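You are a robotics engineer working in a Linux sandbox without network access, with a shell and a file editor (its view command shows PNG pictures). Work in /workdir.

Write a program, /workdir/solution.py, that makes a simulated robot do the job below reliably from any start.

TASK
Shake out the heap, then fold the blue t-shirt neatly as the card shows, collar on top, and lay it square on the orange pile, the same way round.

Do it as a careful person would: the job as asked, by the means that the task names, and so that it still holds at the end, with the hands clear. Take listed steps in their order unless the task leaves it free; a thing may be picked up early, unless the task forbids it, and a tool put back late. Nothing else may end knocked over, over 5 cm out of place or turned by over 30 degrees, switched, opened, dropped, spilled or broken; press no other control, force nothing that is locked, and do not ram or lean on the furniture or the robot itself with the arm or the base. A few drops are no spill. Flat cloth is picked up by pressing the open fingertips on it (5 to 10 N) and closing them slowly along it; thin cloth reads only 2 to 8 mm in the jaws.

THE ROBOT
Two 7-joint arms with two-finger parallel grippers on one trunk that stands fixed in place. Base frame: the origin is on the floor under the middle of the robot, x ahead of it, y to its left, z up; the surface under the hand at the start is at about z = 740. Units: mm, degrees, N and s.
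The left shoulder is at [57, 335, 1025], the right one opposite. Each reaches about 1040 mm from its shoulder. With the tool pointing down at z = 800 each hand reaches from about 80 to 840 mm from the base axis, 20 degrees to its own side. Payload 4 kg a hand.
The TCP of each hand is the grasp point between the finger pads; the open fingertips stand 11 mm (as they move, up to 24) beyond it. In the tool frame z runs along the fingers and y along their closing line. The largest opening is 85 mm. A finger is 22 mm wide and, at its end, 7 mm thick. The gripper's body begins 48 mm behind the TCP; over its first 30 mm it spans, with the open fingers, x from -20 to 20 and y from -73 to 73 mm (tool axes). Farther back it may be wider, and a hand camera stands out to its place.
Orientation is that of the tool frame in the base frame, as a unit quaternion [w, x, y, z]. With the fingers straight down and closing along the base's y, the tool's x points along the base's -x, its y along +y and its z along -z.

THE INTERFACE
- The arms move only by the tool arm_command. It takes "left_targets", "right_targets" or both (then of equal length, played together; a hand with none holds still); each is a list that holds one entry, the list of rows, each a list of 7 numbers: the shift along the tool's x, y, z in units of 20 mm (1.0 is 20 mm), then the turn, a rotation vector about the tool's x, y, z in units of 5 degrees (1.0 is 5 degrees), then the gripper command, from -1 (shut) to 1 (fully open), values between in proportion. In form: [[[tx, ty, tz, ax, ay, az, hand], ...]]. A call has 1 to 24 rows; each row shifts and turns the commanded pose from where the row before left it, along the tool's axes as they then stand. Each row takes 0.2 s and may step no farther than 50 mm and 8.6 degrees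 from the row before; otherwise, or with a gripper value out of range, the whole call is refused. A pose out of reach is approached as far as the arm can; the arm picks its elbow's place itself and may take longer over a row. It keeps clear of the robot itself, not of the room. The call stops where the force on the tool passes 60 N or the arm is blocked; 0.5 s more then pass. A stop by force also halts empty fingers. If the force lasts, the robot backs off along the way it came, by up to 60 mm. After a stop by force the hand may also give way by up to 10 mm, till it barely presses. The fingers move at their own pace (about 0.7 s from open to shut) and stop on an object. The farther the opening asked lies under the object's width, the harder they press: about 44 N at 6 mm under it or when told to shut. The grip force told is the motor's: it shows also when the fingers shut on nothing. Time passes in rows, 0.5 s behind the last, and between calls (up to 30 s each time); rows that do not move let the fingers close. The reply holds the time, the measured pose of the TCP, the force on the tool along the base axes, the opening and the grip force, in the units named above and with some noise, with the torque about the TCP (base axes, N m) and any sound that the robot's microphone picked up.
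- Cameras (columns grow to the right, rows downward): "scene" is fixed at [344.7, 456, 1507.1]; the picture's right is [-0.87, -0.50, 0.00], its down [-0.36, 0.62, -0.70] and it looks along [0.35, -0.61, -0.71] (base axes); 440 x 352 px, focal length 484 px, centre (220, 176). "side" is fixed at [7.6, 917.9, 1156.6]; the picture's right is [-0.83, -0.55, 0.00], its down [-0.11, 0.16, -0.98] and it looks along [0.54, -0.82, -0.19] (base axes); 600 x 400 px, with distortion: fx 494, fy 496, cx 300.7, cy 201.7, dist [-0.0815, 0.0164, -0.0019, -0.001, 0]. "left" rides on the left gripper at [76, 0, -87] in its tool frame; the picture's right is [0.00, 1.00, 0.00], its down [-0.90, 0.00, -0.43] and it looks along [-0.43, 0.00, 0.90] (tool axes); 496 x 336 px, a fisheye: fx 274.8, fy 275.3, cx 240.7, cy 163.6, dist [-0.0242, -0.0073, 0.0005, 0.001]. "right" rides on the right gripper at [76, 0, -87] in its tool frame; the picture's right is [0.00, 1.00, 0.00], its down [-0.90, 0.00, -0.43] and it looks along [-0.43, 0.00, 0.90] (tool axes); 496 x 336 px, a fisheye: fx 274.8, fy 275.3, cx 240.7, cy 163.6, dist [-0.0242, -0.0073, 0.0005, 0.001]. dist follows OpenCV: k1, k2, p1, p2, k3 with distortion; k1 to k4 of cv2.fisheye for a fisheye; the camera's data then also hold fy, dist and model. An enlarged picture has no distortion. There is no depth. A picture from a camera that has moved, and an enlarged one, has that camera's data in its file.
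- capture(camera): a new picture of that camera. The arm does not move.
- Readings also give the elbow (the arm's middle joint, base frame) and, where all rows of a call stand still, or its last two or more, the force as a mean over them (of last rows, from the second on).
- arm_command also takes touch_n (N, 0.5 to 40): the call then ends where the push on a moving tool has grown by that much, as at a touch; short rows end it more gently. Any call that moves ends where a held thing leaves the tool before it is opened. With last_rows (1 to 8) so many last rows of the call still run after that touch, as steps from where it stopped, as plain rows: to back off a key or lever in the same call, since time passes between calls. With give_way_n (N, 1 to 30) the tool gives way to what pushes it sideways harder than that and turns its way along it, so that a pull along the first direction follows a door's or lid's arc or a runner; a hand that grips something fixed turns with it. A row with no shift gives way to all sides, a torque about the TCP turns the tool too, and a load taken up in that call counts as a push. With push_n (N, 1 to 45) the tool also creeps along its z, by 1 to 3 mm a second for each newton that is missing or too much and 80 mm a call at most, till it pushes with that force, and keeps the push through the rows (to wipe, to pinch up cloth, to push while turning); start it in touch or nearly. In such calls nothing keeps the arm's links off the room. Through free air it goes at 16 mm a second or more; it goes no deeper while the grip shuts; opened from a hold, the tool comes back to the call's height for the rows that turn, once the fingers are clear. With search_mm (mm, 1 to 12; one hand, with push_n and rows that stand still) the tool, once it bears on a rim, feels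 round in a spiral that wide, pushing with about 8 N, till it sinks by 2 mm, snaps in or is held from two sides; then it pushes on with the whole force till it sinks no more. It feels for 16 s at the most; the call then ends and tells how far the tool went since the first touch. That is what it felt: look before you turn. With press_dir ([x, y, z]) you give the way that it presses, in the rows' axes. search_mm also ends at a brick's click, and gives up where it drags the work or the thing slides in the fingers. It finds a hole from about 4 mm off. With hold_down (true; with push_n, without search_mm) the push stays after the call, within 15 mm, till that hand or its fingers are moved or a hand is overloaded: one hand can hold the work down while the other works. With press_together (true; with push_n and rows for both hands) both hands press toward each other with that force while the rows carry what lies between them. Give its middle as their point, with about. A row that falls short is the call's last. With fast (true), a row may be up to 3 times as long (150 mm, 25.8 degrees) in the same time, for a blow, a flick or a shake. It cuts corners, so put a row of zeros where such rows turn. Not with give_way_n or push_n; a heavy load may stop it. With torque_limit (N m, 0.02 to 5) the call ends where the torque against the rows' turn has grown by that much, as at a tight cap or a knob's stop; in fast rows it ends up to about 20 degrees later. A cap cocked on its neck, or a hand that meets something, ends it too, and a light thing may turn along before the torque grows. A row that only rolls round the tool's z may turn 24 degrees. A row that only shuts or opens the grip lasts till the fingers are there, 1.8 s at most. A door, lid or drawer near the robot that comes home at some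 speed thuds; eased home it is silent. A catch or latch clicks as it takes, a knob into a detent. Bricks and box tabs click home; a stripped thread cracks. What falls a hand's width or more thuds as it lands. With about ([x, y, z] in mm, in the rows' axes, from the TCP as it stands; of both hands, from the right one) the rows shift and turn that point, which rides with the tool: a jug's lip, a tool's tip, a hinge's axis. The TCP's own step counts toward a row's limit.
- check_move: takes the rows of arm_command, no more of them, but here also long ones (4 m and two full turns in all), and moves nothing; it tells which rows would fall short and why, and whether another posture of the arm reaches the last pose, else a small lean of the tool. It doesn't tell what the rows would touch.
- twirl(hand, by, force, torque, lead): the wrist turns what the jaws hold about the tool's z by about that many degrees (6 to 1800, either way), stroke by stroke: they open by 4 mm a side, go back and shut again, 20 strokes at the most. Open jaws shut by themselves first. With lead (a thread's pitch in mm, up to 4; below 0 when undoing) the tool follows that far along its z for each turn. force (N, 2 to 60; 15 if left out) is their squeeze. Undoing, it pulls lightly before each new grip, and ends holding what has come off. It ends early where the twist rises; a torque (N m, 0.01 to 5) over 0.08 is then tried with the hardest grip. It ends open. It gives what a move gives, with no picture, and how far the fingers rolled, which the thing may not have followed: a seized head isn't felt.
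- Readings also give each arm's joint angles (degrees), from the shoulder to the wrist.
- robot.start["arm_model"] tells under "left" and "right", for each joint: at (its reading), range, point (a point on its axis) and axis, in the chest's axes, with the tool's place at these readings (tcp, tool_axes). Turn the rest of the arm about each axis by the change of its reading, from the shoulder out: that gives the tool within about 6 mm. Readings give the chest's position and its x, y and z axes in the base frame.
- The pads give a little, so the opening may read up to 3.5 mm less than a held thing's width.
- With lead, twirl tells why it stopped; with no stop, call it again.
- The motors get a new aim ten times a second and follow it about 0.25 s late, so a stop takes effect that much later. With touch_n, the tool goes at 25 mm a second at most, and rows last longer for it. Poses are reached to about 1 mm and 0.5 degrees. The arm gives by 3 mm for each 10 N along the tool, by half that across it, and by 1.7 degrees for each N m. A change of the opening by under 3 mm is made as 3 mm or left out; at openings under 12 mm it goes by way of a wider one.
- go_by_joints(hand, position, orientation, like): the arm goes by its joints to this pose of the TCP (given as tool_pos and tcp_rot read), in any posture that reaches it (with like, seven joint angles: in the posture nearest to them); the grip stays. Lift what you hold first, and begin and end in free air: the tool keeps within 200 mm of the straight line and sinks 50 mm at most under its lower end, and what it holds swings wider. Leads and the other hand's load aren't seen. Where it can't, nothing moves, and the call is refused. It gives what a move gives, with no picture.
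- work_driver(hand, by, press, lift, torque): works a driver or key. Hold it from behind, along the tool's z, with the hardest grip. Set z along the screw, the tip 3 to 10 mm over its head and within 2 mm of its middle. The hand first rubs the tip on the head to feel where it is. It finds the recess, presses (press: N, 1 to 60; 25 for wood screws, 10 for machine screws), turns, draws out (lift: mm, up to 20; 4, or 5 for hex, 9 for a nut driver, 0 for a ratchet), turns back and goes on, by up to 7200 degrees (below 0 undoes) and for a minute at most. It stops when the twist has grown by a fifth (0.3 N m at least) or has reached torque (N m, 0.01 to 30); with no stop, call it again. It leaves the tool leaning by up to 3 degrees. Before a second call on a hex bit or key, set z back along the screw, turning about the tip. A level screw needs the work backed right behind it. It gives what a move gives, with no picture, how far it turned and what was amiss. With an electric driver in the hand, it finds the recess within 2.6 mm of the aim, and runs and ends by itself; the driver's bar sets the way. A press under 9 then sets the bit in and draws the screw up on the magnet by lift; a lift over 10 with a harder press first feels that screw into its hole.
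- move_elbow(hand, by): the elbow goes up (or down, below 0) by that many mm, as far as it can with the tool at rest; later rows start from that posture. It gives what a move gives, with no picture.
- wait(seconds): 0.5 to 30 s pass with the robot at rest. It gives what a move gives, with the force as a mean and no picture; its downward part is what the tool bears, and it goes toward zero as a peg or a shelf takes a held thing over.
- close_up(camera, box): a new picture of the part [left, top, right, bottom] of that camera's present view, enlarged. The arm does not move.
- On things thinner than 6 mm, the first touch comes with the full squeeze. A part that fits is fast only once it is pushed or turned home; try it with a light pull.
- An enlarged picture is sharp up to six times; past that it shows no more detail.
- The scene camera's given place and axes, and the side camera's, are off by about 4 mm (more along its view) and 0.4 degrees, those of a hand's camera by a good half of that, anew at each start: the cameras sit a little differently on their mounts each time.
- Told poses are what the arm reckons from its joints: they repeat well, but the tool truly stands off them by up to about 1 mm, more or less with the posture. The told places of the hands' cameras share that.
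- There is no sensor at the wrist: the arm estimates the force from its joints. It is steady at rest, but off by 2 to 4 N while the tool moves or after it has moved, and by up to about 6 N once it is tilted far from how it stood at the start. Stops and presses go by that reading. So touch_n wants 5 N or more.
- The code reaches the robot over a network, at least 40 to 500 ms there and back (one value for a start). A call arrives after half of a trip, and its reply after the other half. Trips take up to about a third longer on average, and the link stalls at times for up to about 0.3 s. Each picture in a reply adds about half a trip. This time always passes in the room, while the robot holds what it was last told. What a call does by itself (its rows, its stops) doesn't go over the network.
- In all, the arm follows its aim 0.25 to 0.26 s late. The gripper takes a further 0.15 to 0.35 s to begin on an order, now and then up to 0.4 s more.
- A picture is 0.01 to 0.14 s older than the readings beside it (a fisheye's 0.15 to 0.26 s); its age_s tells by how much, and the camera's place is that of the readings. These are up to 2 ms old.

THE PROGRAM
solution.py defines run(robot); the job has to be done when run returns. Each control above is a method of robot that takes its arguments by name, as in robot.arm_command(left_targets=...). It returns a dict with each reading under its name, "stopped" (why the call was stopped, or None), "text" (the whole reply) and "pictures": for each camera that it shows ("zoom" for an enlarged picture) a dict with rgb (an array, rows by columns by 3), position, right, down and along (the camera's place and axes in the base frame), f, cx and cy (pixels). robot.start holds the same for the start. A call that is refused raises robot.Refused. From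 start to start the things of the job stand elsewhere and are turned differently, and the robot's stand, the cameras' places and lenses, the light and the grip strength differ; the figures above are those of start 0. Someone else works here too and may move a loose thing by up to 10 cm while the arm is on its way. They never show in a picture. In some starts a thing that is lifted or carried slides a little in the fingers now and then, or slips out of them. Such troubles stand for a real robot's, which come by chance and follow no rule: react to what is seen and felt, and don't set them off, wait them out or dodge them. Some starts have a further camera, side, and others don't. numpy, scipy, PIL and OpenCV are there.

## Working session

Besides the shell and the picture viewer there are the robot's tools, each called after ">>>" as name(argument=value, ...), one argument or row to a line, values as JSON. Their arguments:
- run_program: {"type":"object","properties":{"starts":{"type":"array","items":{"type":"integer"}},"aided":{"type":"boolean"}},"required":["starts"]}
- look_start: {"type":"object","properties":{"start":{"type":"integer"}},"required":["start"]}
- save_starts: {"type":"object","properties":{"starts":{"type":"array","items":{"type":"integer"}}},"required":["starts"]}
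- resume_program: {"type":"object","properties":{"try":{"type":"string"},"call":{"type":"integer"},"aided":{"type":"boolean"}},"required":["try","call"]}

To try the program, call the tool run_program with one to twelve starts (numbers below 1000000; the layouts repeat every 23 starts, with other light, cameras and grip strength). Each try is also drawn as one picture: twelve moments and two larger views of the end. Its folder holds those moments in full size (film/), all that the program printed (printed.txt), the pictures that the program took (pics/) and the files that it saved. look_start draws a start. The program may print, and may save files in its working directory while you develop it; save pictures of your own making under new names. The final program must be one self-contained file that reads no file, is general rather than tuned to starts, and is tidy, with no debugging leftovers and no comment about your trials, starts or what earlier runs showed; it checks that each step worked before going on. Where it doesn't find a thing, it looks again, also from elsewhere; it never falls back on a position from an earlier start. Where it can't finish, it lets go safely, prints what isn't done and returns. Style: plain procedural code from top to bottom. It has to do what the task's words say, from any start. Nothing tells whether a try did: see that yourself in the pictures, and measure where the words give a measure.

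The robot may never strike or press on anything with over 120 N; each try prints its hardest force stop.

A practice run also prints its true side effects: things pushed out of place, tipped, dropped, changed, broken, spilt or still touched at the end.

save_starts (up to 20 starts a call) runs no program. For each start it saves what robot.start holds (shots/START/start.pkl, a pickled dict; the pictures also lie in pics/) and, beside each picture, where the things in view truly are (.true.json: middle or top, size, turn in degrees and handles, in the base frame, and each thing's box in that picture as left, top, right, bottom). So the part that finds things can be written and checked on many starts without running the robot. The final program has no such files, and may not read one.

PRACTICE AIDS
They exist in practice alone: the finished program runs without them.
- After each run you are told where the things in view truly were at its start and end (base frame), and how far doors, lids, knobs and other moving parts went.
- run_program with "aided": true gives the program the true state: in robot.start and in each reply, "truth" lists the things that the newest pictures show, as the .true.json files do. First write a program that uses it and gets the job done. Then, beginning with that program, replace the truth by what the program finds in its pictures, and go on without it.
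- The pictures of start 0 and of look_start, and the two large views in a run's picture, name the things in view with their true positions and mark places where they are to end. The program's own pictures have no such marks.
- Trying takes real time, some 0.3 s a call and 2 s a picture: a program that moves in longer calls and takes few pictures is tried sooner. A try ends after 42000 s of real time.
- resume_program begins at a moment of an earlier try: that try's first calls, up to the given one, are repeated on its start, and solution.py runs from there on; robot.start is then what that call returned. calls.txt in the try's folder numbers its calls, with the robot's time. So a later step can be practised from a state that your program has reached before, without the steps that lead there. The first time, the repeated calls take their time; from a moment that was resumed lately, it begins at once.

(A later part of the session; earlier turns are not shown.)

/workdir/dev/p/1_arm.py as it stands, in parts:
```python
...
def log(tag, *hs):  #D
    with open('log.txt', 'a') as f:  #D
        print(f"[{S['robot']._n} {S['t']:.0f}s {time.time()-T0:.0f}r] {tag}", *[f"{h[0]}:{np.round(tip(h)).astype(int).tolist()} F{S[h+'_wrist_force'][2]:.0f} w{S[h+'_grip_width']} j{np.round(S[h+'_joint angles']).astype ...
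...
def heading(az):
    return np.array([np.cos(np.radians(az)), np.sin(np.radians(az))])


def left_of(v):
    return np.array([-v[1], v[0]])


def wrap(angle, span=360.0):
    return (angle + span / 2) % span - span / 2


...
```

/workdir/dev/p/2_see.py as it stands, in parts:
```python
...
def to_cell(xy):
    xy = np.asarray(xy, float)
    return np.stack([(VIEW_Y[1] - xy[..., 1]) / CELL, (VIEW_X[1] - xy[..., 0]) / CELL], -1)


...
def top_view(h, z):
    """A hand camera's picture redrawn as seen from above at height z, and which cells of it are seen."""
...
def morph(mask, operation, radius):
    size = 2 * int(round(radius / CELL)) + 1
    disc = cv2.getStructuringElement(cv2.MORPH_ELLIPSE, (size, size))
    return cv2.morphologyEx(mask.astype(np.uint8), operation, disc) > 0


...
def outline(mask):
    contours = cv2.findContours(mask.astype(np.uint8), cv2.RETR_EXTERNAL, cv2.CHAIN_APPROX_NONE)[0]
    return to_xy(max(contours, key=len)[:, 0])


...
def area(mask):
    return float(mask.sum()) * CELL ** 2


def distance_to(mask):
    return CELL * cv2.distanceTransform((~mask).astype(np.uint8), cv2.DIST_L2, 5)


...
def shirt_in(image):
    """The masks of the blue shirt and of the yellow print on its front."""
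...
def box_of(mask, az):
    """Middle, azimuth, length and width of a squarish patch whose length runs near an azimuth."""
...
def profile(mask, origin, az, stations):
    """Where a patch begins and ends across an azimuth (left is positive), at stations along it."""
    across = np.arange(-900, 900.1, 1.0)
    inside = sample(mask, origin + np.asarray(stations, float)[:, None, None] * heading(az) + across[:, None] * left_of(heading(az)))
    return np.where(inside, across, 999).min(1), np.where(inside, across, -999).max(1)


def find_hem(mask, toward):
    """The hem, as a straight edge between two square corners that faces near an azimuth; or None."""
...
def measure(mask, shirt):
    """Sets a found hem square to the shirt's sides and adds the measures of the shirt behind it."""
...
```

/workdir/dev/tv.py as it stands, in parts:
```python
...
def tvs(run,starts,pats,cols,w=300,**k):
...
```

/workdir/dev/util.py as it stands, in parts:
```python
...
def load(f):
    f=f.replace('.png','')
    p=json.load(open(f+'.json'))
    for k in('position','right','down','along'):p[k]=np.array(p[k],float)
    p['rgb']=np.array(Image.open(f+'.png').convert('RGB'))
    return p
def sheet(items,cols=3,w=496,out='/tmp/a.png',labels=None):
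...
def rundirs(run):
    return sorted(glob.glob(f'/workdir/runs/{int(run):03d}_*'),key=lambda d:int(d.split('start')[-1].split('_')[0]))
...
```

View /tmp/a.png

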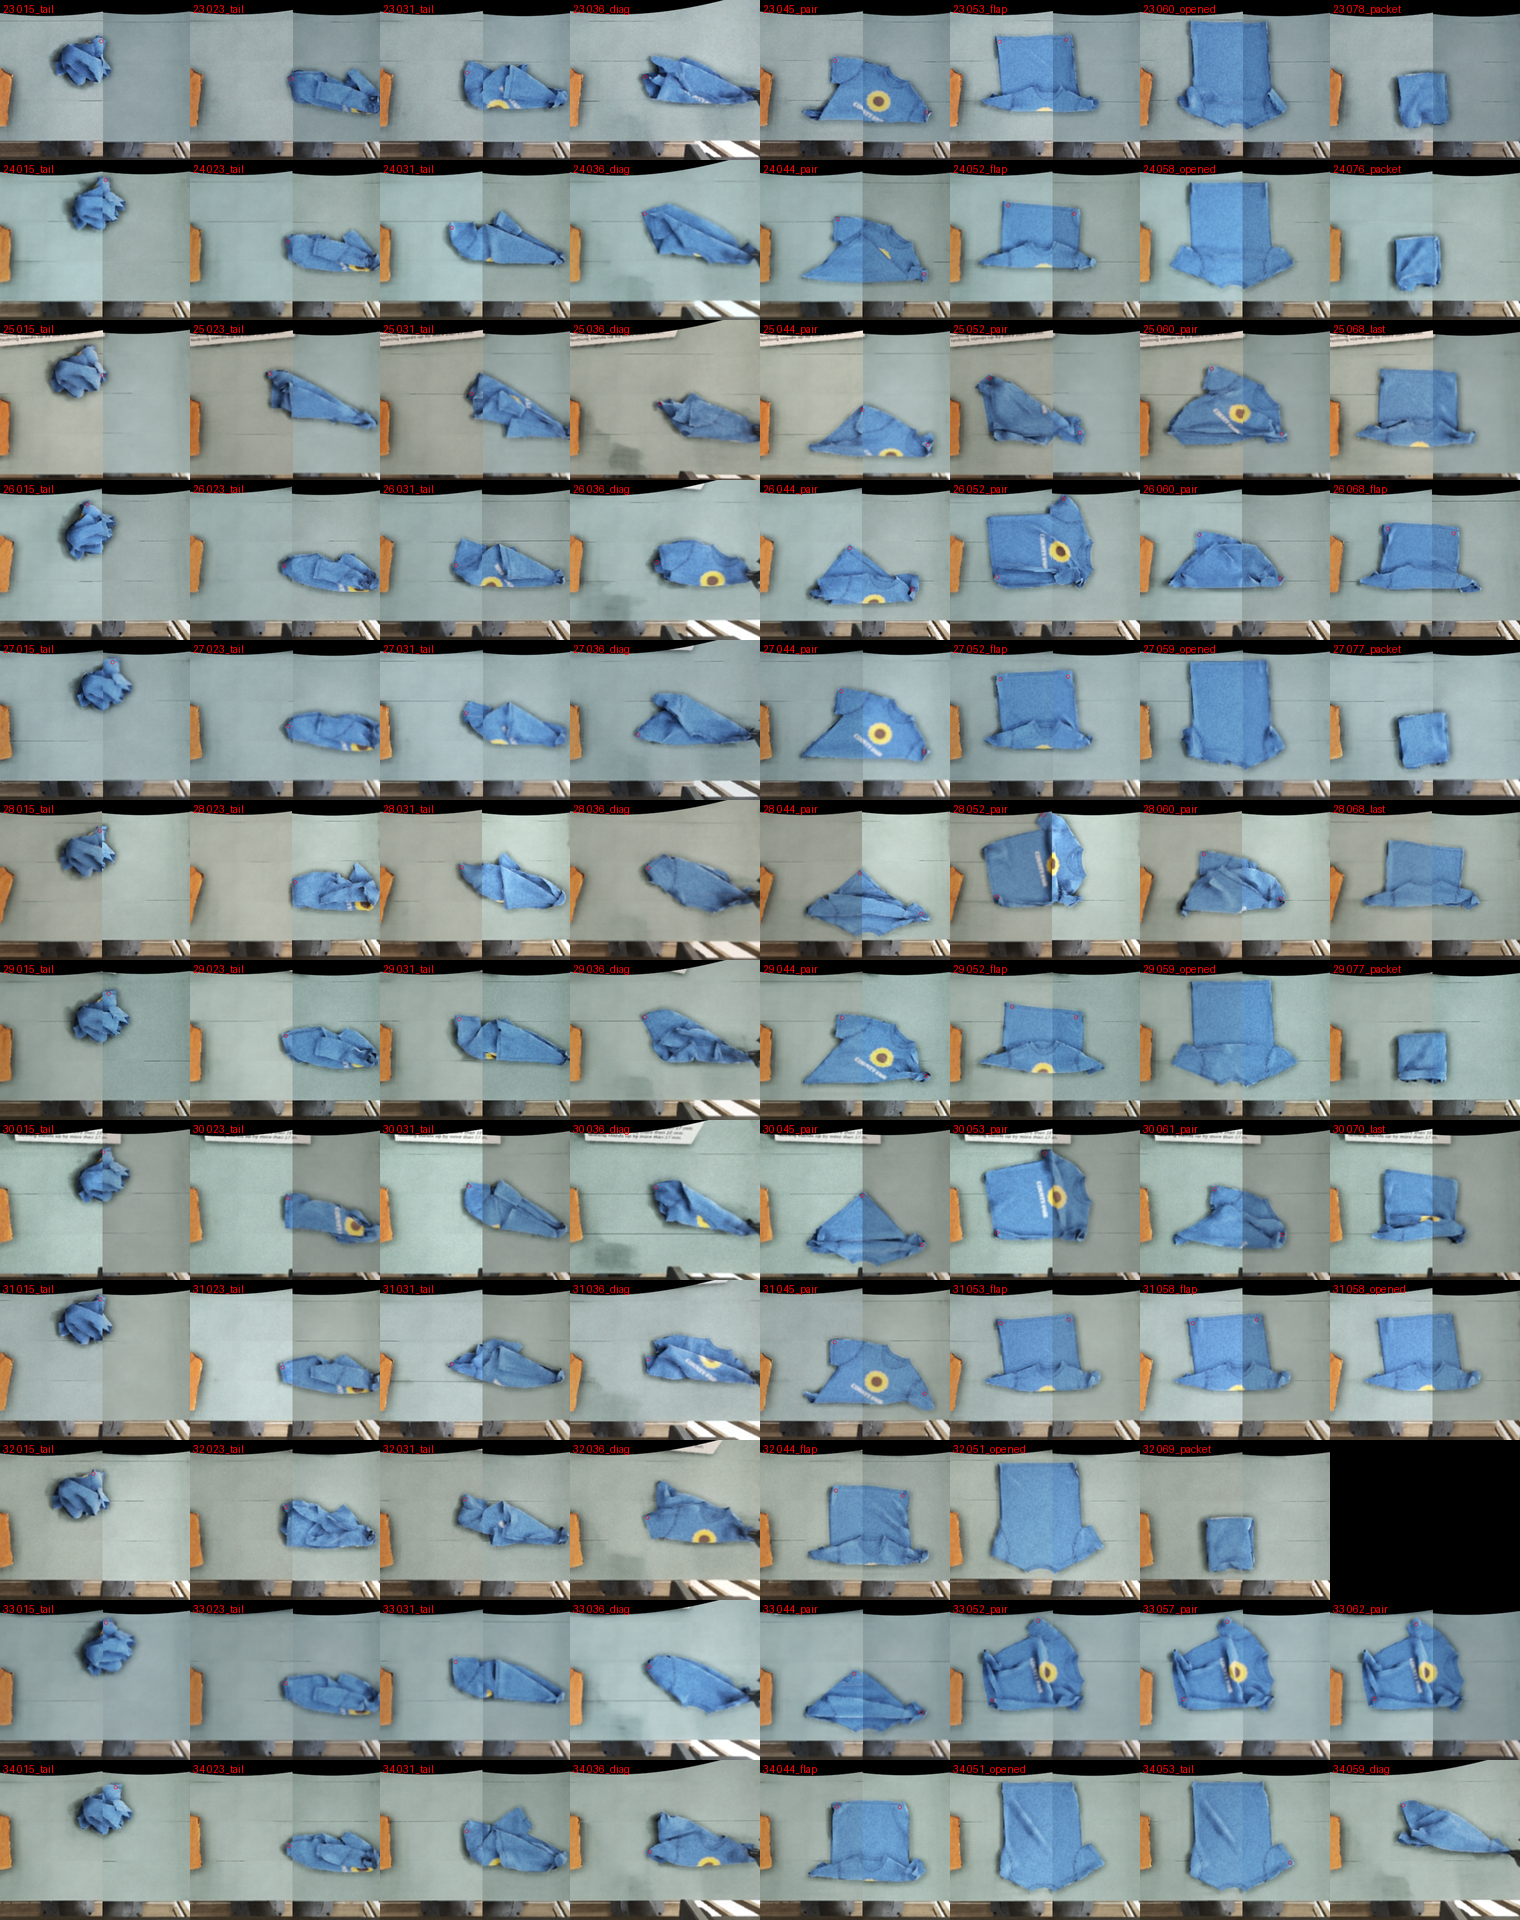

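```bash
cd /workdir/runs; for s in 35 38 42 46; do echo == $s; grep -E "pile \[|measure|side -?1|strip|packet|stack" 023_start$s/log.txt | cut -c1-250 | tail -9; grep truth 023_start$s/log.txt | tail -6 | cut -c1-200; done; grep -E "stretched" 020_*/log.txt | sed -E 's/ F[^ ]* w[^ ]* j[^ ]*//g' | head -40
```

```text
== 35
[53 197s 2336r] measure hem=[623.0, -31.0] az=-11.0 misfit=4.0 length=274.0 hem_waves=6.0 side_waves=92.0 shoulders=[278.0, 234.0] sleeves=[201.0, -37.0] face_up=False
[60 219s 2528r] measure hem=[727.0, -1.0] az=3.0 misfit=4.0 length=414.0 hem_waves=9.0 side_waves=42.0 shoulders=[383.0, 395.0] sleeves=[243.0, 241.0] face_up=False
[66 238s 2695r] side 1 line 88 left [80, 84, 88, 94, 98, 100, 100, 102, 100] right [-151, -151, -151, -155, -155, -157, -194, -224, -228]
[72 256s 2876r] side -1 line 83 left [86, 90, 92, 96, 100, 104, 104, 108, 104] right [-65, -67, -67, -67, -67, -67, -63, -59, -60]
[72 256s 2876r] strip {'middle': array([527.5862261 ,   6.83221936]), 'az': np.float64(0.38937782198605386), 'length': np.float64(414.0649077346137), 'width': np.float64(163.05064331785834)}
[78 276s 3101r] packet [425.   7.] az 0.7 200 x 170 fill 0.973
[80 280s 3104r] pile [477. 405.] az -18.9 221 x 180 [118. 130. 144. 150. 155. 162.]
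[89 312s 3530r] stack excess [-10. -15.] shift [-5. -3.] turn -0.2 out 9 emblem [-18. -13.] 3592.0 bare 320.0 fill 0.895
[106 338s 3679r] stack excess [ -9. -14.] shift [-4. -2.] turn 0.1 out 7 emblem [-18. -14.] 3340.0 bare 0.0 fill 0.897
[60 219s 2528r] truth [[722,145,742],[735,-161,750],[422,-249,741],[400,211,748],[334,-31,742]] 0.94 top764.0 
[66 238s 2695r] truth [[734,30,759],[734,-158,749],[423,-248,741],[416,-59,745],[335,-28,742]] 0.72 top765.0 
[72 256s 2876r] truth [[735,38,760],[729,-12,760],[415,35,766],[415,-54,745],[335,-21,742]] 0.46 top778.0 
[78 276s 3101r] truth [[334,32,777],[333,-2,749],[419,32,762],[426,-54,745],[346,-21,742]] 0.23 top789.0 
[89 312s 3530r] truth [[576,434,790],[534,342,787],[515,416,796],[479,346,804],[558,348,783]] 0.26 top821.0 [[354,356,798],[552,282,798],[588,442,804],[410,506,802]]
[106 338s 3679r] truth [[578,434,788],[537,343,785],[514,415,795],[480,345,803],[562,347,783]] 0.26 top817.0 [[354,355,799],[553,282,799],[589,442,799],[407,506,798]]
== 38
[51 166s 1768r] measure hem=[746.0, 5.0] az=2.0 misfit=3.0 length=349.0 hem_waves=5.0 side_waves=6.0 shoulders=[344.0, 350.0] sleeves=[234.0, 248.0] face_up=False
[58 188s 1970r] measure hem=[745.0, 1.0] az=3.0 misfit=3.0 length=424.0 hem_waves=9.0 side_waves=10.0 shoulders=[369.0, 403.0] sleeves=[218.0, 208.0] face_up=False
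[64 207s 2107r] side 1 line 87 left [73, 81, 88, 94, 96, 98, 100, 100, 94] right [-149, -157, -157, -157, -157, -155, -159, -206, -184]
[70 226s 2276r] side -1 line 84 left [73, 83, 90, 94, 98, 98, 100, 100, 96] right [-87, -87, -87, -85, -81, -81, -81, -83, -84]
[70 226s 2276r] strip {'middle': array([540.88903215,  -6.49753013]), 'az': np.float64(2.5390319613939227), 'length': np.float64(421.6498830277722), 'width': np.float64(177.4464331112403)}
[76 246s 2475r] packet [438.  -7.] az 3.2 211 x 185 fill 0.906
[78 251s 2479r] pile [411. 399.] az 0.1 220 x 178 [119. 129. 139. 151. 159. 161.]
[87 286s 2961r] stack excess [17. -2.] shift [ 5. -4.] turn -8.6 out 8 emblem [-25.  -8.] 3636.0 bare 0.0 fill 0.827
[104 313s 3123r] stack excess [ 8. -7.] shift [ 5. -6.] turn -3.1 out 6 emblem [-23.  -4.] 3348.0 bare 0.0 fill 0.945
[70 226s 2276r] truth [[740,23,753],[730,-25,750],[440,-41,768],[443,-36,753],[349,-26,742]] 0.48 top786.0 
[76 246s 2475r] truth [[343,6,746],[353,-28,756],[438,-44,763],[450,-37,753],[347,-19,741]] 0.25 top785.0 
[87 286s 2961r] truth [[474,439,796],[479,365,786],[423,355,791],[413,364,800],[525,389,784]] 0.28 top822.0 [[310,476,796],[308,308,804],[522,300,782],[488,479,801]]
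[104 313s 3123r] truth [[476,439,793],[479,366,785],[423,355,790],[415,361,806],[525,390,784]] 0.28 top819.0 [[306,477,795],[308,308,804],[523,300,782],[494,473,793]]
[107 317s 3128r] truth [[476,439,793],[479,366,785],[423,355,790],[415,361,806],[525,390,784]] 0.28 top819.0 [[306,477,795],[308,308,804],[523,300,782],[494,473,793]]
[117 353s 3637r] truth [[463,111,742],[331,12,743],[439,31,741],[404,186,790],[478,109,768]] 0.25 top805.0 
== 42
[45 152s 1747r] measure hem=[636.0, -47.0] az=2.0 misfit=3.0 length=298.0 hem_waves=2.0 side_waves=82.0 shoulders=[288.0, 295.0] sleeves=[219.0, 221.0] face_up=False
[52 174s 1952r] measure hem=[693.0, -43.0] az=2.0 misfit=5.0 length=434.0 hem_waves=8.0 side_waves=10.0 shoulders=[388.0, 404.0] sleeves=[246.0, 234.0] face_up=False
[58 193s 2114r] side 1 line 86 left [62, 70, 75, 79, 80, 82, 86, 85, 85, 84] right [-139, -153, -156, -156, -157, -153, -152, -212, -229, -173]
[64 211s 2264r] side -1 line 96 left [68, 74, 77, 81, 80, 84, 86, 85, 85, 84] right [-97, -101, -104, -102, -101, -101, -100, -96, -95, -93]
[64 211s 2264r] strip {'middle': array([484.09360168, -60.25102723]), 'az': np.float64(0.3747197947293881), 'length': np.float64(434.7506698093501), 'width': np.float64(181.02893562328381)}
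[70 231s 2472r] packet [374. -60.] az 0.0 214 x 184 fill 0.934
[72 235s 2475r] pile [403. 346.] az 1.8 218 x 176 [117. 132. 141. 147. 157. 159.]
[81 270s 2984r] stack excess [-3. -0.] shift [-3.  3.] turn 3.9 out 5 emblem [-23.  12.] 2612.0 bare 248.0 fill 0.895
[98 296s 3129r] stack excess [-1.  0.] shift [-3.  3.] turn 3.7 out 5 emblem [-27.  12.] 2684.0 bare 256.0 fill 0.897
[52 174s 1952r] truth [[697,106,742],[686,-193,753],[355,-285,756],[364,183,751],[277,-61,742]] 0.94 top764.0 
[58 193s 2114r] truth [[702,-38,750],[679,-200,753],[356,-282,755],[381,-120,756],[278,-58,742]] 0.7 top768.0 
[64 211s 2264r] truth [[705,-31,750],[676,-92,751],[357,-40,756],[379,-114,758],[278,-57,742]] 0.53 top770.0 
[70 231s 2472r] truth [[259,-30,742],[282,-94,750],[361,-38,760],[384,-114,756],[284,-54,742]] 0.26 top785.0 
[81 270s 2984r] truth [[482,423,793],[467,307,790],[429,371,786],[410,297,799],[498,373,783]] 0.28 top819.0 [[293,426,807],[296,257,806],[500,264,785],[475,447,803]]
[98 296s 3129r] truth [[483,426,788],[467,307,789],[428,371,786],[409,296,798],[498,373,783]] 0.28 top817.0 [[290,426,804],[295,256,805],[501,264,786],[475,449,797]]
== 46
[51 174s 2023r] measure hem=[741.0, -1.0] az=1.0 misfit=3.0 length=316.0 hem_waves=4.0 side_waves=6.0 shoulders=[309.0, 316.0] sleeves=[236.0, 247.0] face_up=False
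[58 198s 2233r] measure hem=[737.0, -3.0] az=1.0 misfit=3.0 length=421.0 hem_waves=5.0 side_waves=8.0 shoulders=[361.0, 398.0] sleeves=[215.0, 206.0] face_up=False
[64 216s 2396r] side 1 line 85 left [90, 91, 96, 97, 96, 99, 102, 105, 104] right [-149, -152, -153, -154, -155, -154, -155, -200, -185]
[70 234s 2573r] side -1 line 79 left [88, 89, 92, 93, 96, 99, 100, 103, 102] right [-77, -78, -77, -76, -77, -76, -73, -74, -71]
[70 234s 2573r] strip {'middle': array([533.48977896,   0.82140351]), 'az': np.float64(1.339427774937232), 'length': np.float64(419.35224356859896), 'width': np.float64(171.18702895686306)}
[76 254s 2796r] packet [429.   5.] az 6.2 210 x 176 fill 0.943
[78 257s 2800r] pile [436. 398.] az -4.2 216 x 175 [119. 130. 137. 151. 157. 159.]
[87 290s 3202r] stack excess [3. 8.] shift [4. 2.] turn -11.4 out 13 emblem [-23. -20.] 3556.0 bare 1008.0 fill 0.816
[104 318s 3389r] stack excess [3. 9.] shift [6. 2.] turn -11.5 out 13 emblem [-23. -20.] 3488.0 bare 812.0 fill 0.795
[70 234s 2573r] truth [[741,24,751],[731,-17,755],[440,3,761],[428,-17,749],[352,-19,742]] 0.48 top783.0 
[76 254s 2796r] truth [[328,13,742],[332,-23,750],[444,8,764],[436,-16,749],[353,-15,742]] 0.25 top779.0 
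[87 290s 3202r] truth [[513,500,750],[523,361,786],[442,398,800],[460,367,808],[548,369,786]] 0.28 top822.0 [[330,321,802],[541,291,786],[520,492,755],[339,481,789]]
[104 318s 3389r] truth [[508,499,743],[523,360,787],[442,396,797],[462,365,807],[549,369,783]] 0.29 top816.0 [[329,321,802],[543,291,784],[515,492,748],[339,481,789]]
[107 321s 3393r] truth [[508,499,743],[523,360,787],[442,396,797],[462,365,807],[549,369,783]] 0.29 top816.0 [[329,321,802],[543,291,784],[515,492,748],[339,481,789]]
[117 360s 3853r] truth [[447,97,742],[389,37,750],[482,66,757],[519,129,741],[411,91,766]] 0.25 top809.0 
020_start23/log.txt:[40 137s 1871r] stretched l:[734,187,1151] r:[735,-315,1150]
020_start23/log.txt:[48 165s 2283r] stretched l:[735,230,1151] r:[735,-231,1151]
020_start24/log.txt:[39 137s 1851r] stretched l:[735,196,1150] r:[735,-315,1150]
020_start24/log.txt:[47 161s 2241r] stretched l:[735,229,1149] r:[735,-229,1150]
020_start25/log.txt:[39 132s 2005r] stretched l:[722,129,1151] r:[724,-357,1150]
020_start25/log.txt:[47 159s 2590r] stretched l:[723,133,1151] r:[723,-225,1150]
020_start25/log.txt:[55 186s 3070r] stretched l:[724,189,1151] r:[724,-281,1150]
020_start25/log.txt:[63 214s 3549r] stretched l:[724,182,1150] r:[724,-275,1150]
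020_start26/log.txt:[39 135s 1912r] stretched l:[734,47,1150] r:[736,-355,1149]
020_start26/log.txt:[47 161s 2344r] stretched l:[734,79,1151] r:[735,-267,1149]
020_start26/log.txt:[55 192s 2841r] stretched l:[736,140,1150] r:[735,-329,1150]
020_start26/log.txt:[63 222s 3367r] stretched l:[734,139,1150] r:[735,-328,1151]
020_start27/log.txt:[39 133s 1851r] stretched l:[734,180,1150] r:[735,-307,1150]
020_start27/log.txt:[47 161s 2356r] stretched l:[736,207,1149] r:[735,-207,1150]
020_start28/log.txt:[39 140s 2089r] stretched l:[734,164,1150] r:[736,-297,1150]
020_start28/log.txt:[47 168s 2599r] stretched l:[735,154,1150] r:[734,-171,1151]
020_start28/log.txt:[55 198s 3123r] stretched l:[734,221,1151] r:[735,-236,1151]
020_start28/log.txt:[63 231s 3793r] stretched l:[734,221,1151] r:[735,-238,1151]
020_start29/log.txt:[39 126s 1675r] stretched l:[734,205,1151] r:[735,-308,1150]
020_start29/log.txt:[47 155s 2162r] stretched l:[735,234,1150] r:[735,-235,1151]
020_start30/log.txt:[40 140s 2035r] stretched l:[716,59,1148] r:[716,-388,1149]
020_start30/log.txt:[48 168s 2495r] stretched l:[716,65,1151] r:[715,-275,1150]
020_start30/log.txt:[56 199s 3040r] stretched l:[715,107,1150] r:[716,-315,1150]
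020_start30/log.txt:[65 229s 3554r] stretched l:[715,88,1150] r:[717,-297,1150]
020_start31/log.txt:[40 129s 1871r] stretched l:[735,88,1149] r:[735,-419,1150]
020_start31/log.txt:[48 158s 2357r] stretched l:[734,119,1150] r:[734,-326,1150]
020_start32/log.txt:[39 123s 1611r] stretched l:[735,125,1150] r:[736,-344,1150]
020_start33/log.txt:[39 127s 1730r] stretched l:[734,122,1149] r:[736,-331,1150]
020_start33/log.txt:[47 156s 2280r] stretched l:[734,134,1150] r:[734,-223,1151]
020_start34/log.txt:[39 136s 1981r] stretched l:[734,157,1149] r:[735,-281,1151]
020_start34/log.txt:[62 213s 3073r] stretched l:[735,189,1149] r:[734,-310,1149]
020_start34/log.txt:[70 244s 3579r] stretched l:[735,235,1150] r:[736,-235,1150]
```

```bash
cd /workdir/dev; rm -f /tmp/a.png; python3 - <<E
from tv import *
tvs(23,[35,38,42,46],['side','half','carry','end'],5,w=380,half=140,r=(70,340))
E
```

```text
(no output)
```

View /tmp/a.png

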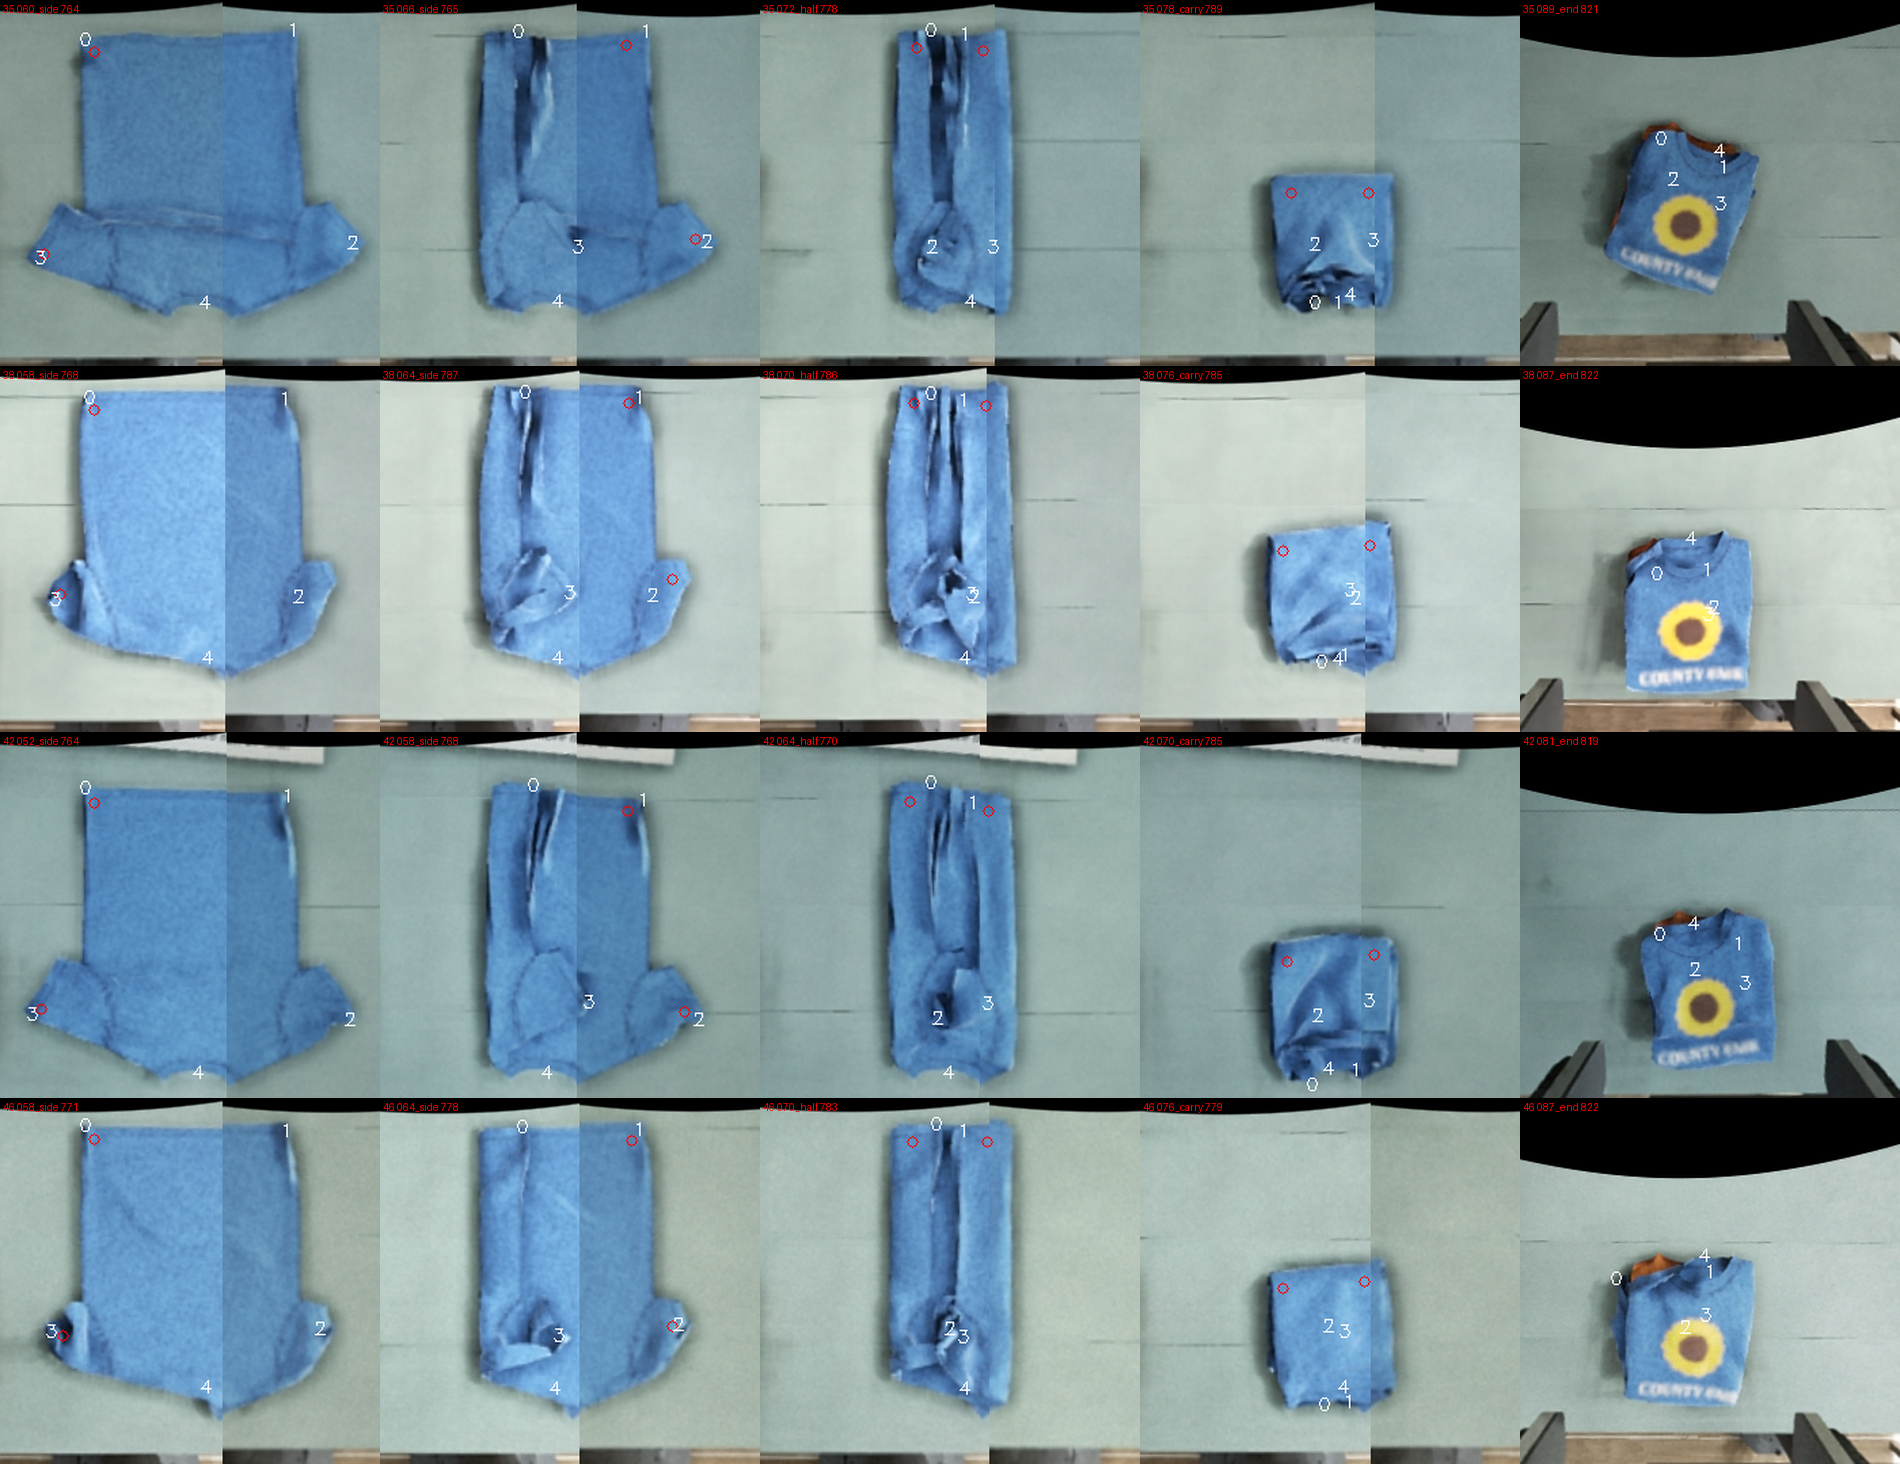

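```bash
cd /workdir/dev; cat off.py | head -40; ls ../runs/023_start35/pics | head -70 | tr '\n' ' '; cat ../runs/023_start35/pics/060_right.json | tr -d ' \n'
```

```text
import sys,os
sys.path.insert(0,'/workdir')
from util import *
os.makedirs('/tmp/w',exist_ok=True); os.chdir('/tmp/w')
sys.dont_write_bytecode=True
import solution as X
from solution import *
class R: _n=0
S.update(robot=R(),t=0,room=True,near=250,far=790,right=-425,middle=-60,misses=0,print=0,pile_top=780,pile_edge=290,fold_y=-10)
S['pile_gap']=np.full((400,700),999.)
LOG=[]
X.log=lambda t,*a:LOG.append(t)
def crop(im,m,half=200,r=(50,380)):
    c=int(np.argwhere(m)[:,1].mean()); c=min(max(c,half),700-half)
    return im[r[0]:r[1],c-half:c+half]
def dot(im,p,col=(255,0,0),r=4): cv2.circle(im,tuple(int(v) for v in to_cell(np.asarray(p)[:2])),r,col,2)
000_left.json 000_left.png 000_right.json 000_right.png 000_scene.json 000_scene.png 000_side.json 000_side.png 005_left.json 005_left.png 006_right.json 006_right.png 008_left.json 008_left.png 009_right.json 009_right.png 015_left.json 015_left.png 017_left.json 017_left.png 018_right.json 018_right.png 029_left.json 029_left.png 030_right.json 030_right.png 039_right.json 039_right.png 049_left.json 049_left.png 050_right.json 050_right.png 059_left.json 059_left.png 061_right.json 061_right.png 070_left.json 070_left.png 071_right.json 071_right.png 079_left.json 079_left.png 080_right.json 080_right.png 086_left.json 086_left.png 087_right.json 087_right.png 093_left.json 093_left.png 094_right.json 094_right.png 100_left.json 100_left.png 101_right.json 101_right.png 104_left.json 104_left.png 115_left.json 115_left.png 117_left.json 117_left.png 118_zoom.json 118_zoom.png 120_left.json 120_left.png 121_zoom.json 121_zoom.png 127_left.json 127_left.png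 cat: ../runs/023_start35/pics/060_right.json: No such file or directory
```

```bash
cd /workdir/dev; python3 - <<E
from off import *
def tview(f,z):
    p=load(f); X.capture=lambda h:p
    # pose of hand from camera
    pos=p['position']; yv=p['right']; al=p['along']; dn=p['down']
    xv=-0.9028*dn-0.43*al; xv/=np.linalg.norm(xv); zv=np.cross(xv,yv); Rm=np.array([xv,yv,zv]).T
    X.rotation=lambda h:Rm; X.tip=lambda h:pos-Rm@np.array([76,0,-87-24.])
    return X.top_view('left',z)
res=[]
for run in (20,23):
  for d in rundirs(run):
    L=sorted(glob.glob(d+'/pics/*_left.png')); Rr=sorted(glob.glob(d+'/pics/*_right.png'))
    out=[]
    for l in L[3:]:
        n=int(os.path.basename(l)[:3]); r=[x for x in Rr if 0<int(os.path.basename(x)[:3])-n<=2]
        if not r: continue
        (a,sa),(b,sb)=tview(l,743),tview(r[0],743)
        ma,mb=shirt_in(a)[0],shirt_in(b)[0]; both=sa&sb
        if area(ma&both)<95000: continue
        da=distance_to(ma)-distance_to(~ma); db=distance_to(mb)-distance_to(~mb)
        best=min((np.abs(np.roll(da,(i,j),(0,1))-db)[morph(both,cv2.MORPH_ERODE,16)&(np.abs(db)<6)].mean(),i,j) for i in range(-7,8) for j in range(-7,8))
        out.append((best[1]*2,best[2]*2,round(float(best[0]),1),round((area(ma&both)-area(mb&both))/1600,1)))
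    print(d[-12:],out)
E
```

```text
/020_start23 [(4, -2, 1.6, -0.1), (8, -6, 1.7, 0.7), (4, -4, 1.5, 0.3)]
/020_start24 [(2, 2, 2.1, 0.9), (0, -2, 1.9, -0.2)]
/020_start25 [(-6, 4, 1.8, 1.2), (-6, 2, 2.8, 0.9)]
/020_start26 [(-2, 2, 3.2, -2.3), (0, 0, 2.9, -2.6)]
/020_start27 [(-2, -2, 2.2, -0.7), (-2, -4, 1.6, -0.6), (-2, -2, 1.6, -0.7)]
/020_start28 [(-6, 0, 1.8, -0.9)]
/020_start29 [(2, 8, 1.0, 0.2), (2, 12, 2.1, -1.6)]
/020_start30 [(-2, 0, 1.3, 0.2)]
/020_start31 [(0, -2, 2.3, -0.6), (2, -6, 2.5, -0.0), (0, -6, 1.7, 0.7), (2, -6, 1.6, 0.6)]
/020_start32 [(2, 6, 2.0, -0.7), (4, 4, 2.7, -1.9), (2, 2, 2.3, -1.5)]
/020_start33 [(0, 4, 2.0, 0.6), (0, 4, 2.0, 0.5), (-2, 6, 1.9, -0.1), (-2, 8, 1.7, 0.2), (0, 4, 1.8, 0.6)]
/020_start34 [(2, -6, 1.6, -0.2), (0, -4, 2.0, -1.0), (2, -4, 1.9, -1.2)]
/023_start35 [(0, 6, 2.4, -1.6), (0, 4, 2.9, -2.4), (0, 4, 3.4, -2.5)]
/023_start36 [(2, -6, 2.3, 0.6), (0, -8, 3.2, 1.0), (0, -8, 3.6, 1.5), (0, -8, 3.6, 1.6), (2, -4, 1.2, 0.2), (2, -4, 1.4, 0.0)]
/023_start37 [(-6, 2, 2.1, 0.5)]
/023_start38 [(-8, 2, 2.4, -0.1), (-8, 2, 1.7, 0.2), (-10, 0, 2.1, -0.5), (-8, 0, 2.2, -0.7)]
/023_start39 [(-6, 0, 2.3, 0.9), (-6, 0, 2.3, 1.0), (-6, 0, 2.7, -1.0), (-6, 0, 2.7, -1.0)]
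/023_start40 [(8, -4, 1.7, -0.1), (8, -4, 2.3, -1.2), (8, -4, 2.4, -0.4), (6, -6, 2.6, -0.2), (6, -6, 2.6, -0.3), (6, -4, 1.9, -0.7)]
/023_start41 [(6, -4, 1.8, 0.0), (6, -6, 2.1, -0.9), (6, -8, 2.3, -1.2), (6, -6, 2.2, -1.1), (6, -6, 1.8, -0.9)]
/023_start42 [(4, 2, 2.0, 0.4), (4, 2, 1.3, 0.2), (4, 0, 1.9, -0.6)]
/023_start46 [(-8, 2, 2.1, 0.3), (-8, 2, 1.8, 0.8), (-8, 0, 1.9, 0.3)]
/023_start47 [(4, 0, 1.9, 0.3), (6, -4, 1.5, 0.4), (6, -4, 1.4, 0.4)]
/023_start48 [(2, 4, 1.7, 0.1), (2, 6, 1.5, -0.1), (2, 4, 1.7, 0.2), (2, 4, 1.7, 0.1), (0, 6, 2.1, -0.4), (0, 4, 1.8, -0.9), (2, 4, 2.1, -0.3)]
/023_start49 [(2, 2, 1.7, 0.5), (2, 0, 3.2, 2.2)]
```

```bash
cd /workdir/dev; rm -f /tmp/a.png; python3 - <<E
from off import *
import matplotlib
E
python3 - <<E
import sys; sys.path.insert(0,'/workdir/dev')
from off import *
L=[];N=[]
for run in (19,20,23):
  for d in rundirs(run):
    for f in sorted(glob.glob(d+'/v*_opened.png')):
        m=np.array(Image.open(d+'/m'+os.path.basename(f)[1:4]+'.png'))>0
        s=find_hem(m,0)
        if not s: continue
        s=measure(m,s)
        if s['length']<360: continue
        im=np.array(Image.open(f).convert('RGB'))
        u,v=np.meshgrid(np.arange(280,-280,-2.),np.arange(-200,-470,-2.))
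        P=s['hem']+v[...,None]*heading(s['az'])+u[...,None]*left_of(heading(s['az'])); c=to_cell(P).astype(np.float32)
        o=cv2.remap(im,c[...,0],c[...,1],cv2.INTER_LINEAR); o[::3,140]=(255,0,0)
        L.append(o);N.append(f"{d.split('start')[-1]} {os.path.basename(f)[1:4]} L{s['length']:.0f} {s['sleeves'][0]:.0f} {s['sleeves'][1]:.0f} sh {s['length']-s['shoulders'][0]:.0f} {s['length']-s['shoulders'][1]:.0f}")
sheet(L,cols=5,w=350,labels=N)
E
```

```text
Traceback (most recent call last):
  File "<stdin>", line 2, in <module>
ModuleNotFoundError: No module named 'matplotlib'
```

View /tmp/a.png

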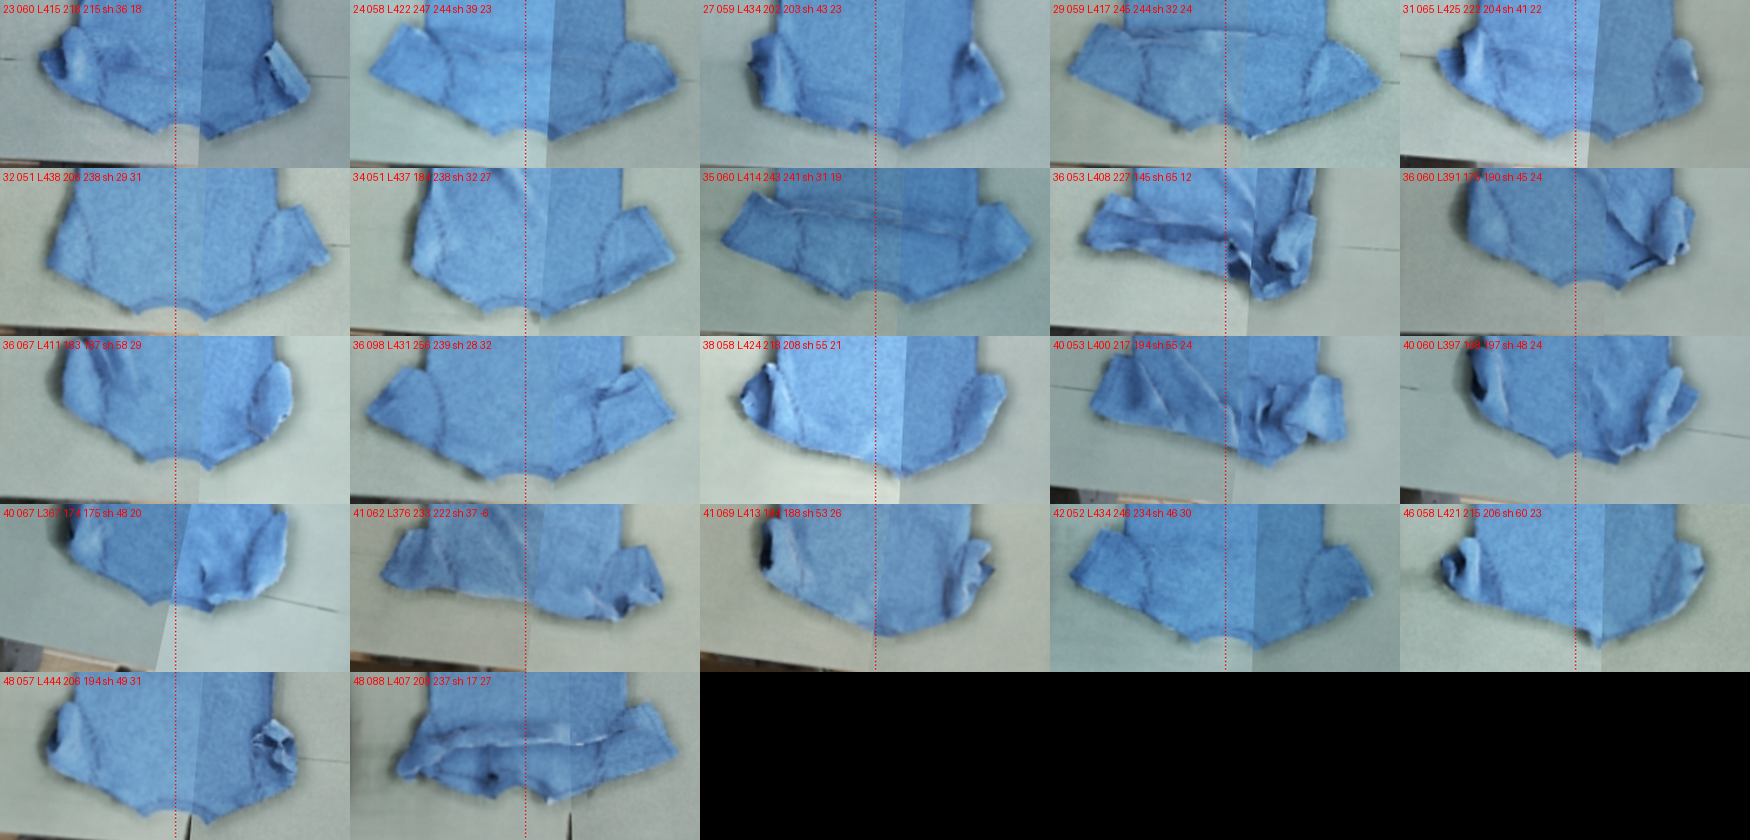

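```bash
cd /workdir/dev; python3 - <<E
import sys; sys.path.insert(0,'/workdir/dev')
from off import *
def collar(mask,hem,az,reach):
    across=np.arange(-reach,reach+1.,4); best=(np.inf,)
    shape=np.where(np.abs(across)<44,-17*(1-(across/44)**2),-0.45*(np.abs(across)-44))
    for c in range(-30,31,2):
        high=profile(mask,hem,az+90,across+c)[1]
        fit=np.polyfit(across,high-shape,1); r=high-shape-np.polyval(fit,across)
        best=min(best,(r.std(),c,*fit))
    return np.round(best,2).tolist()
for run in (19,20,23):
  for d in rundirs(run):
    for f in sorted(glob.glob(d+'/v*_opened.png')+glob.glob(d+'/v*_half.png')):
        m=np.array(Image.open(d+'/m'+os.path.basename(f)[1:4]+'.png'))>0
        if 'half' in f:
            b=box_of(m,0); print('     strip',round(b['width']),round(b['length']),collar(m,b['middle']+heading(b['az'])*b['length']/2,b['az'],56)); continue
        s=find_hem(m,0)
        if not s: continue
        s=measure(m,s)
        if s['length']<360: continue
        print(d.split('start')[-1],os.path.basename(f)[1:4],s['length'],s['sleeves'][0],s['sleeves'][1],collar(m,s['hem'],s['az'],100))
E
```

```text
     strip 178 433 [2.04, -18.0, -0.05, 439.05]
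     strip 184 437 [2.26, -6.0, -0.04, 442.53]
     strip 188 430 [1.98, -6.0, -0.02, 436.5]
     strip 170 422 [2.23, -18.0, -0.02, 429.26]
     strip 174 426 [3.37, -2.0, -0.02, 434.84]
23 060 415.0 218.0 215.0 [2.27, -12.0, -0.03, 416.35]
     strip 191 424 [1.67, -6.0, -0.03, 428.98]
24 058 422.0 247.0 244.0 [1.37, 2.0, -0.08, 421.29]
     strip 176 417 [1.15, -4.0, -0.04, 423.01]
27 059 434.0 202.0 203.0 [4.11, 6.0, -0.17, 424.96]
     strip 191 431 [2.51, 0.0, -0.17, 433.26]
29 059 417.0 245.0 244.0 [1.52, 10.0, -0.09, 415.57]
     strip 175 414 [1.6, 6.0, -0.08, 417.05]
31 065 425.0 222.0 204.0 [1.14, -6.0, -0.06, 424.37]
     strip 183 429 [1.48, -18.0, -0.04, 433.95]
32 051 438.0 206.0 238.0 [2.04, 8.0, -0.04, 437.49]
     strip 178 435 [2.39, 6.0, -0.05, 439.77]
34 051 437.0 184.0 238.0 [1.94, 14.0, -0.08, 436.21]
35 060 414.0 243.0 241.0 [3.65, 0.0, -0.06, 414.8]
     strip 163 414 [1.44, -16.0, -0.04, 417.32]
36 053 408.0 227.0 145.0 [5.3, -20.0, -0.27, 393.41]
36 060 391.0 175.0 190.0 [3.47, -24.0, 0.01, 391.27]
36 067 411.0 183.0 187.0 [3.67, -8.0, -0.08, 406.84]
36 098 431.0 256.0 239.0 [2.23, 8.0, -0.02, 433.09]
38 058 424.0 218.0 208.0 [5.55, 2.0, -0.26, 409.23]
     strip 177 421 [3.84, -2.0, -0.39, 413.67]
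40 053 400.0 217.0 194.0 [5.53, -4.0, -0.25, 388.23]
40 060 397.0 168.0 197.0 [4.63, -18.0, -0.04, 396.27]
40 067 367.0 174.0 175.0 [3.85, -8.0, -0.08, 364.58]
41 062 376.0 233.0 222.0 [7.05, 30.0, -0.17, 364.53]
41 069 413.0 184.0 188.0 [6.29, 30.0, -0.28, 400.0]
42 052 434.0 246.0 234.0 [1.92, 2.0, -0.1, 427.68]
     strip 181 435 [1.99, 8.0, -0.12, 434.5]
46 058 421.0 215.0 206.0 [5.4, 4.0, -0.29, 404.55]
     strip 171 419 [3.18, 0.0, -0.44, 407.46]
48 057 444.0 206.0 194.0 [2.14, -2.0, -0.09, 436.68]
48 088 407.0 208.0 237.0 [5.25, 8.0, -0.02, 407.39]
```

```bash
cd /workdir/dev; rm -f /tmp/a.png; python3 - <<E
import sys,re; sys.path.insert(0,'/workdir/dev')
from off import *
L=[];N=[]
for run in (20,23):
  for d in rundirs(run):
    for f in sorted(glob.glob(d+'/v*_end.png')):
        m=np.array(Image.open(d+'/m'+os.path.basename(f)[1:4]+'.png'))>0
        pl=re.findall(r'pile \[\s*(\S+)\s+(\S+)\s*\] az (\S+) (\d+) x (\d+)',open(d+'/log.txt').read())[-1]; x,y,az,pL,pW=map(float,pl)
        mid=np.array([x,y]); 
        rel=outline(m)
        (c,sz,a)=cv2.minAreaRect(rel.astype(np.float32)); turn=wrap(a-az,90)
        out=[]
        for k in range(4):
            A=az+turn+90*k; half=[pL+10,pW+10][k%2]/2; w=[pW,pL][k%2]/2
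            e=profile(m,mid,A-90,np.arange(-w+25,w-24,4))[1]
            ext=((rel-mid)@heading(A)).max()
            out.append(f"{np.median(e)-half:+3.0f}/{ext-np.median(e):2.0f}/{np.median(e)-e.min():2.0f}")
        print(d.split('start')[-1],os.path.basename(f)[1:4],f'turn {turn:+5.1f}',np.round(sorted(sz)),f'fill {area(m)/sz[0]/sz[1]:.3f}',out)
        im=np.array(Image.open(f).convert('RGB'))
        u,v=np.meshgrid(np.arange(150,-150,-1.),np.arange(160,-160,-1.))
        P=mid+v[...,None]*heading(az)+u[...,None]*left_of(heading(az)); c=to_cell(P).astype(np.float32)
        o=cv2.remap(im,c[...,0],c[...,1],cv2.INTER_CUBIC); cv2.rectangle(o,(150-94,160-114),(150+94,160+114),(255,0,0),1)
        L.append(o);N.append(d.split('start')[-1]+' '+os.path.basename(f)[1:4])
sheet(L,cols=7,w=260,labels=N)
E
```

```text
Traceback (most recent call last):
  File "<stdin>", line 8, in <module>
IndexError: list index out of range
```

View /tmp/a.png

```text
The path /tmp/a.png does not exist. Please provide a valid path.
```

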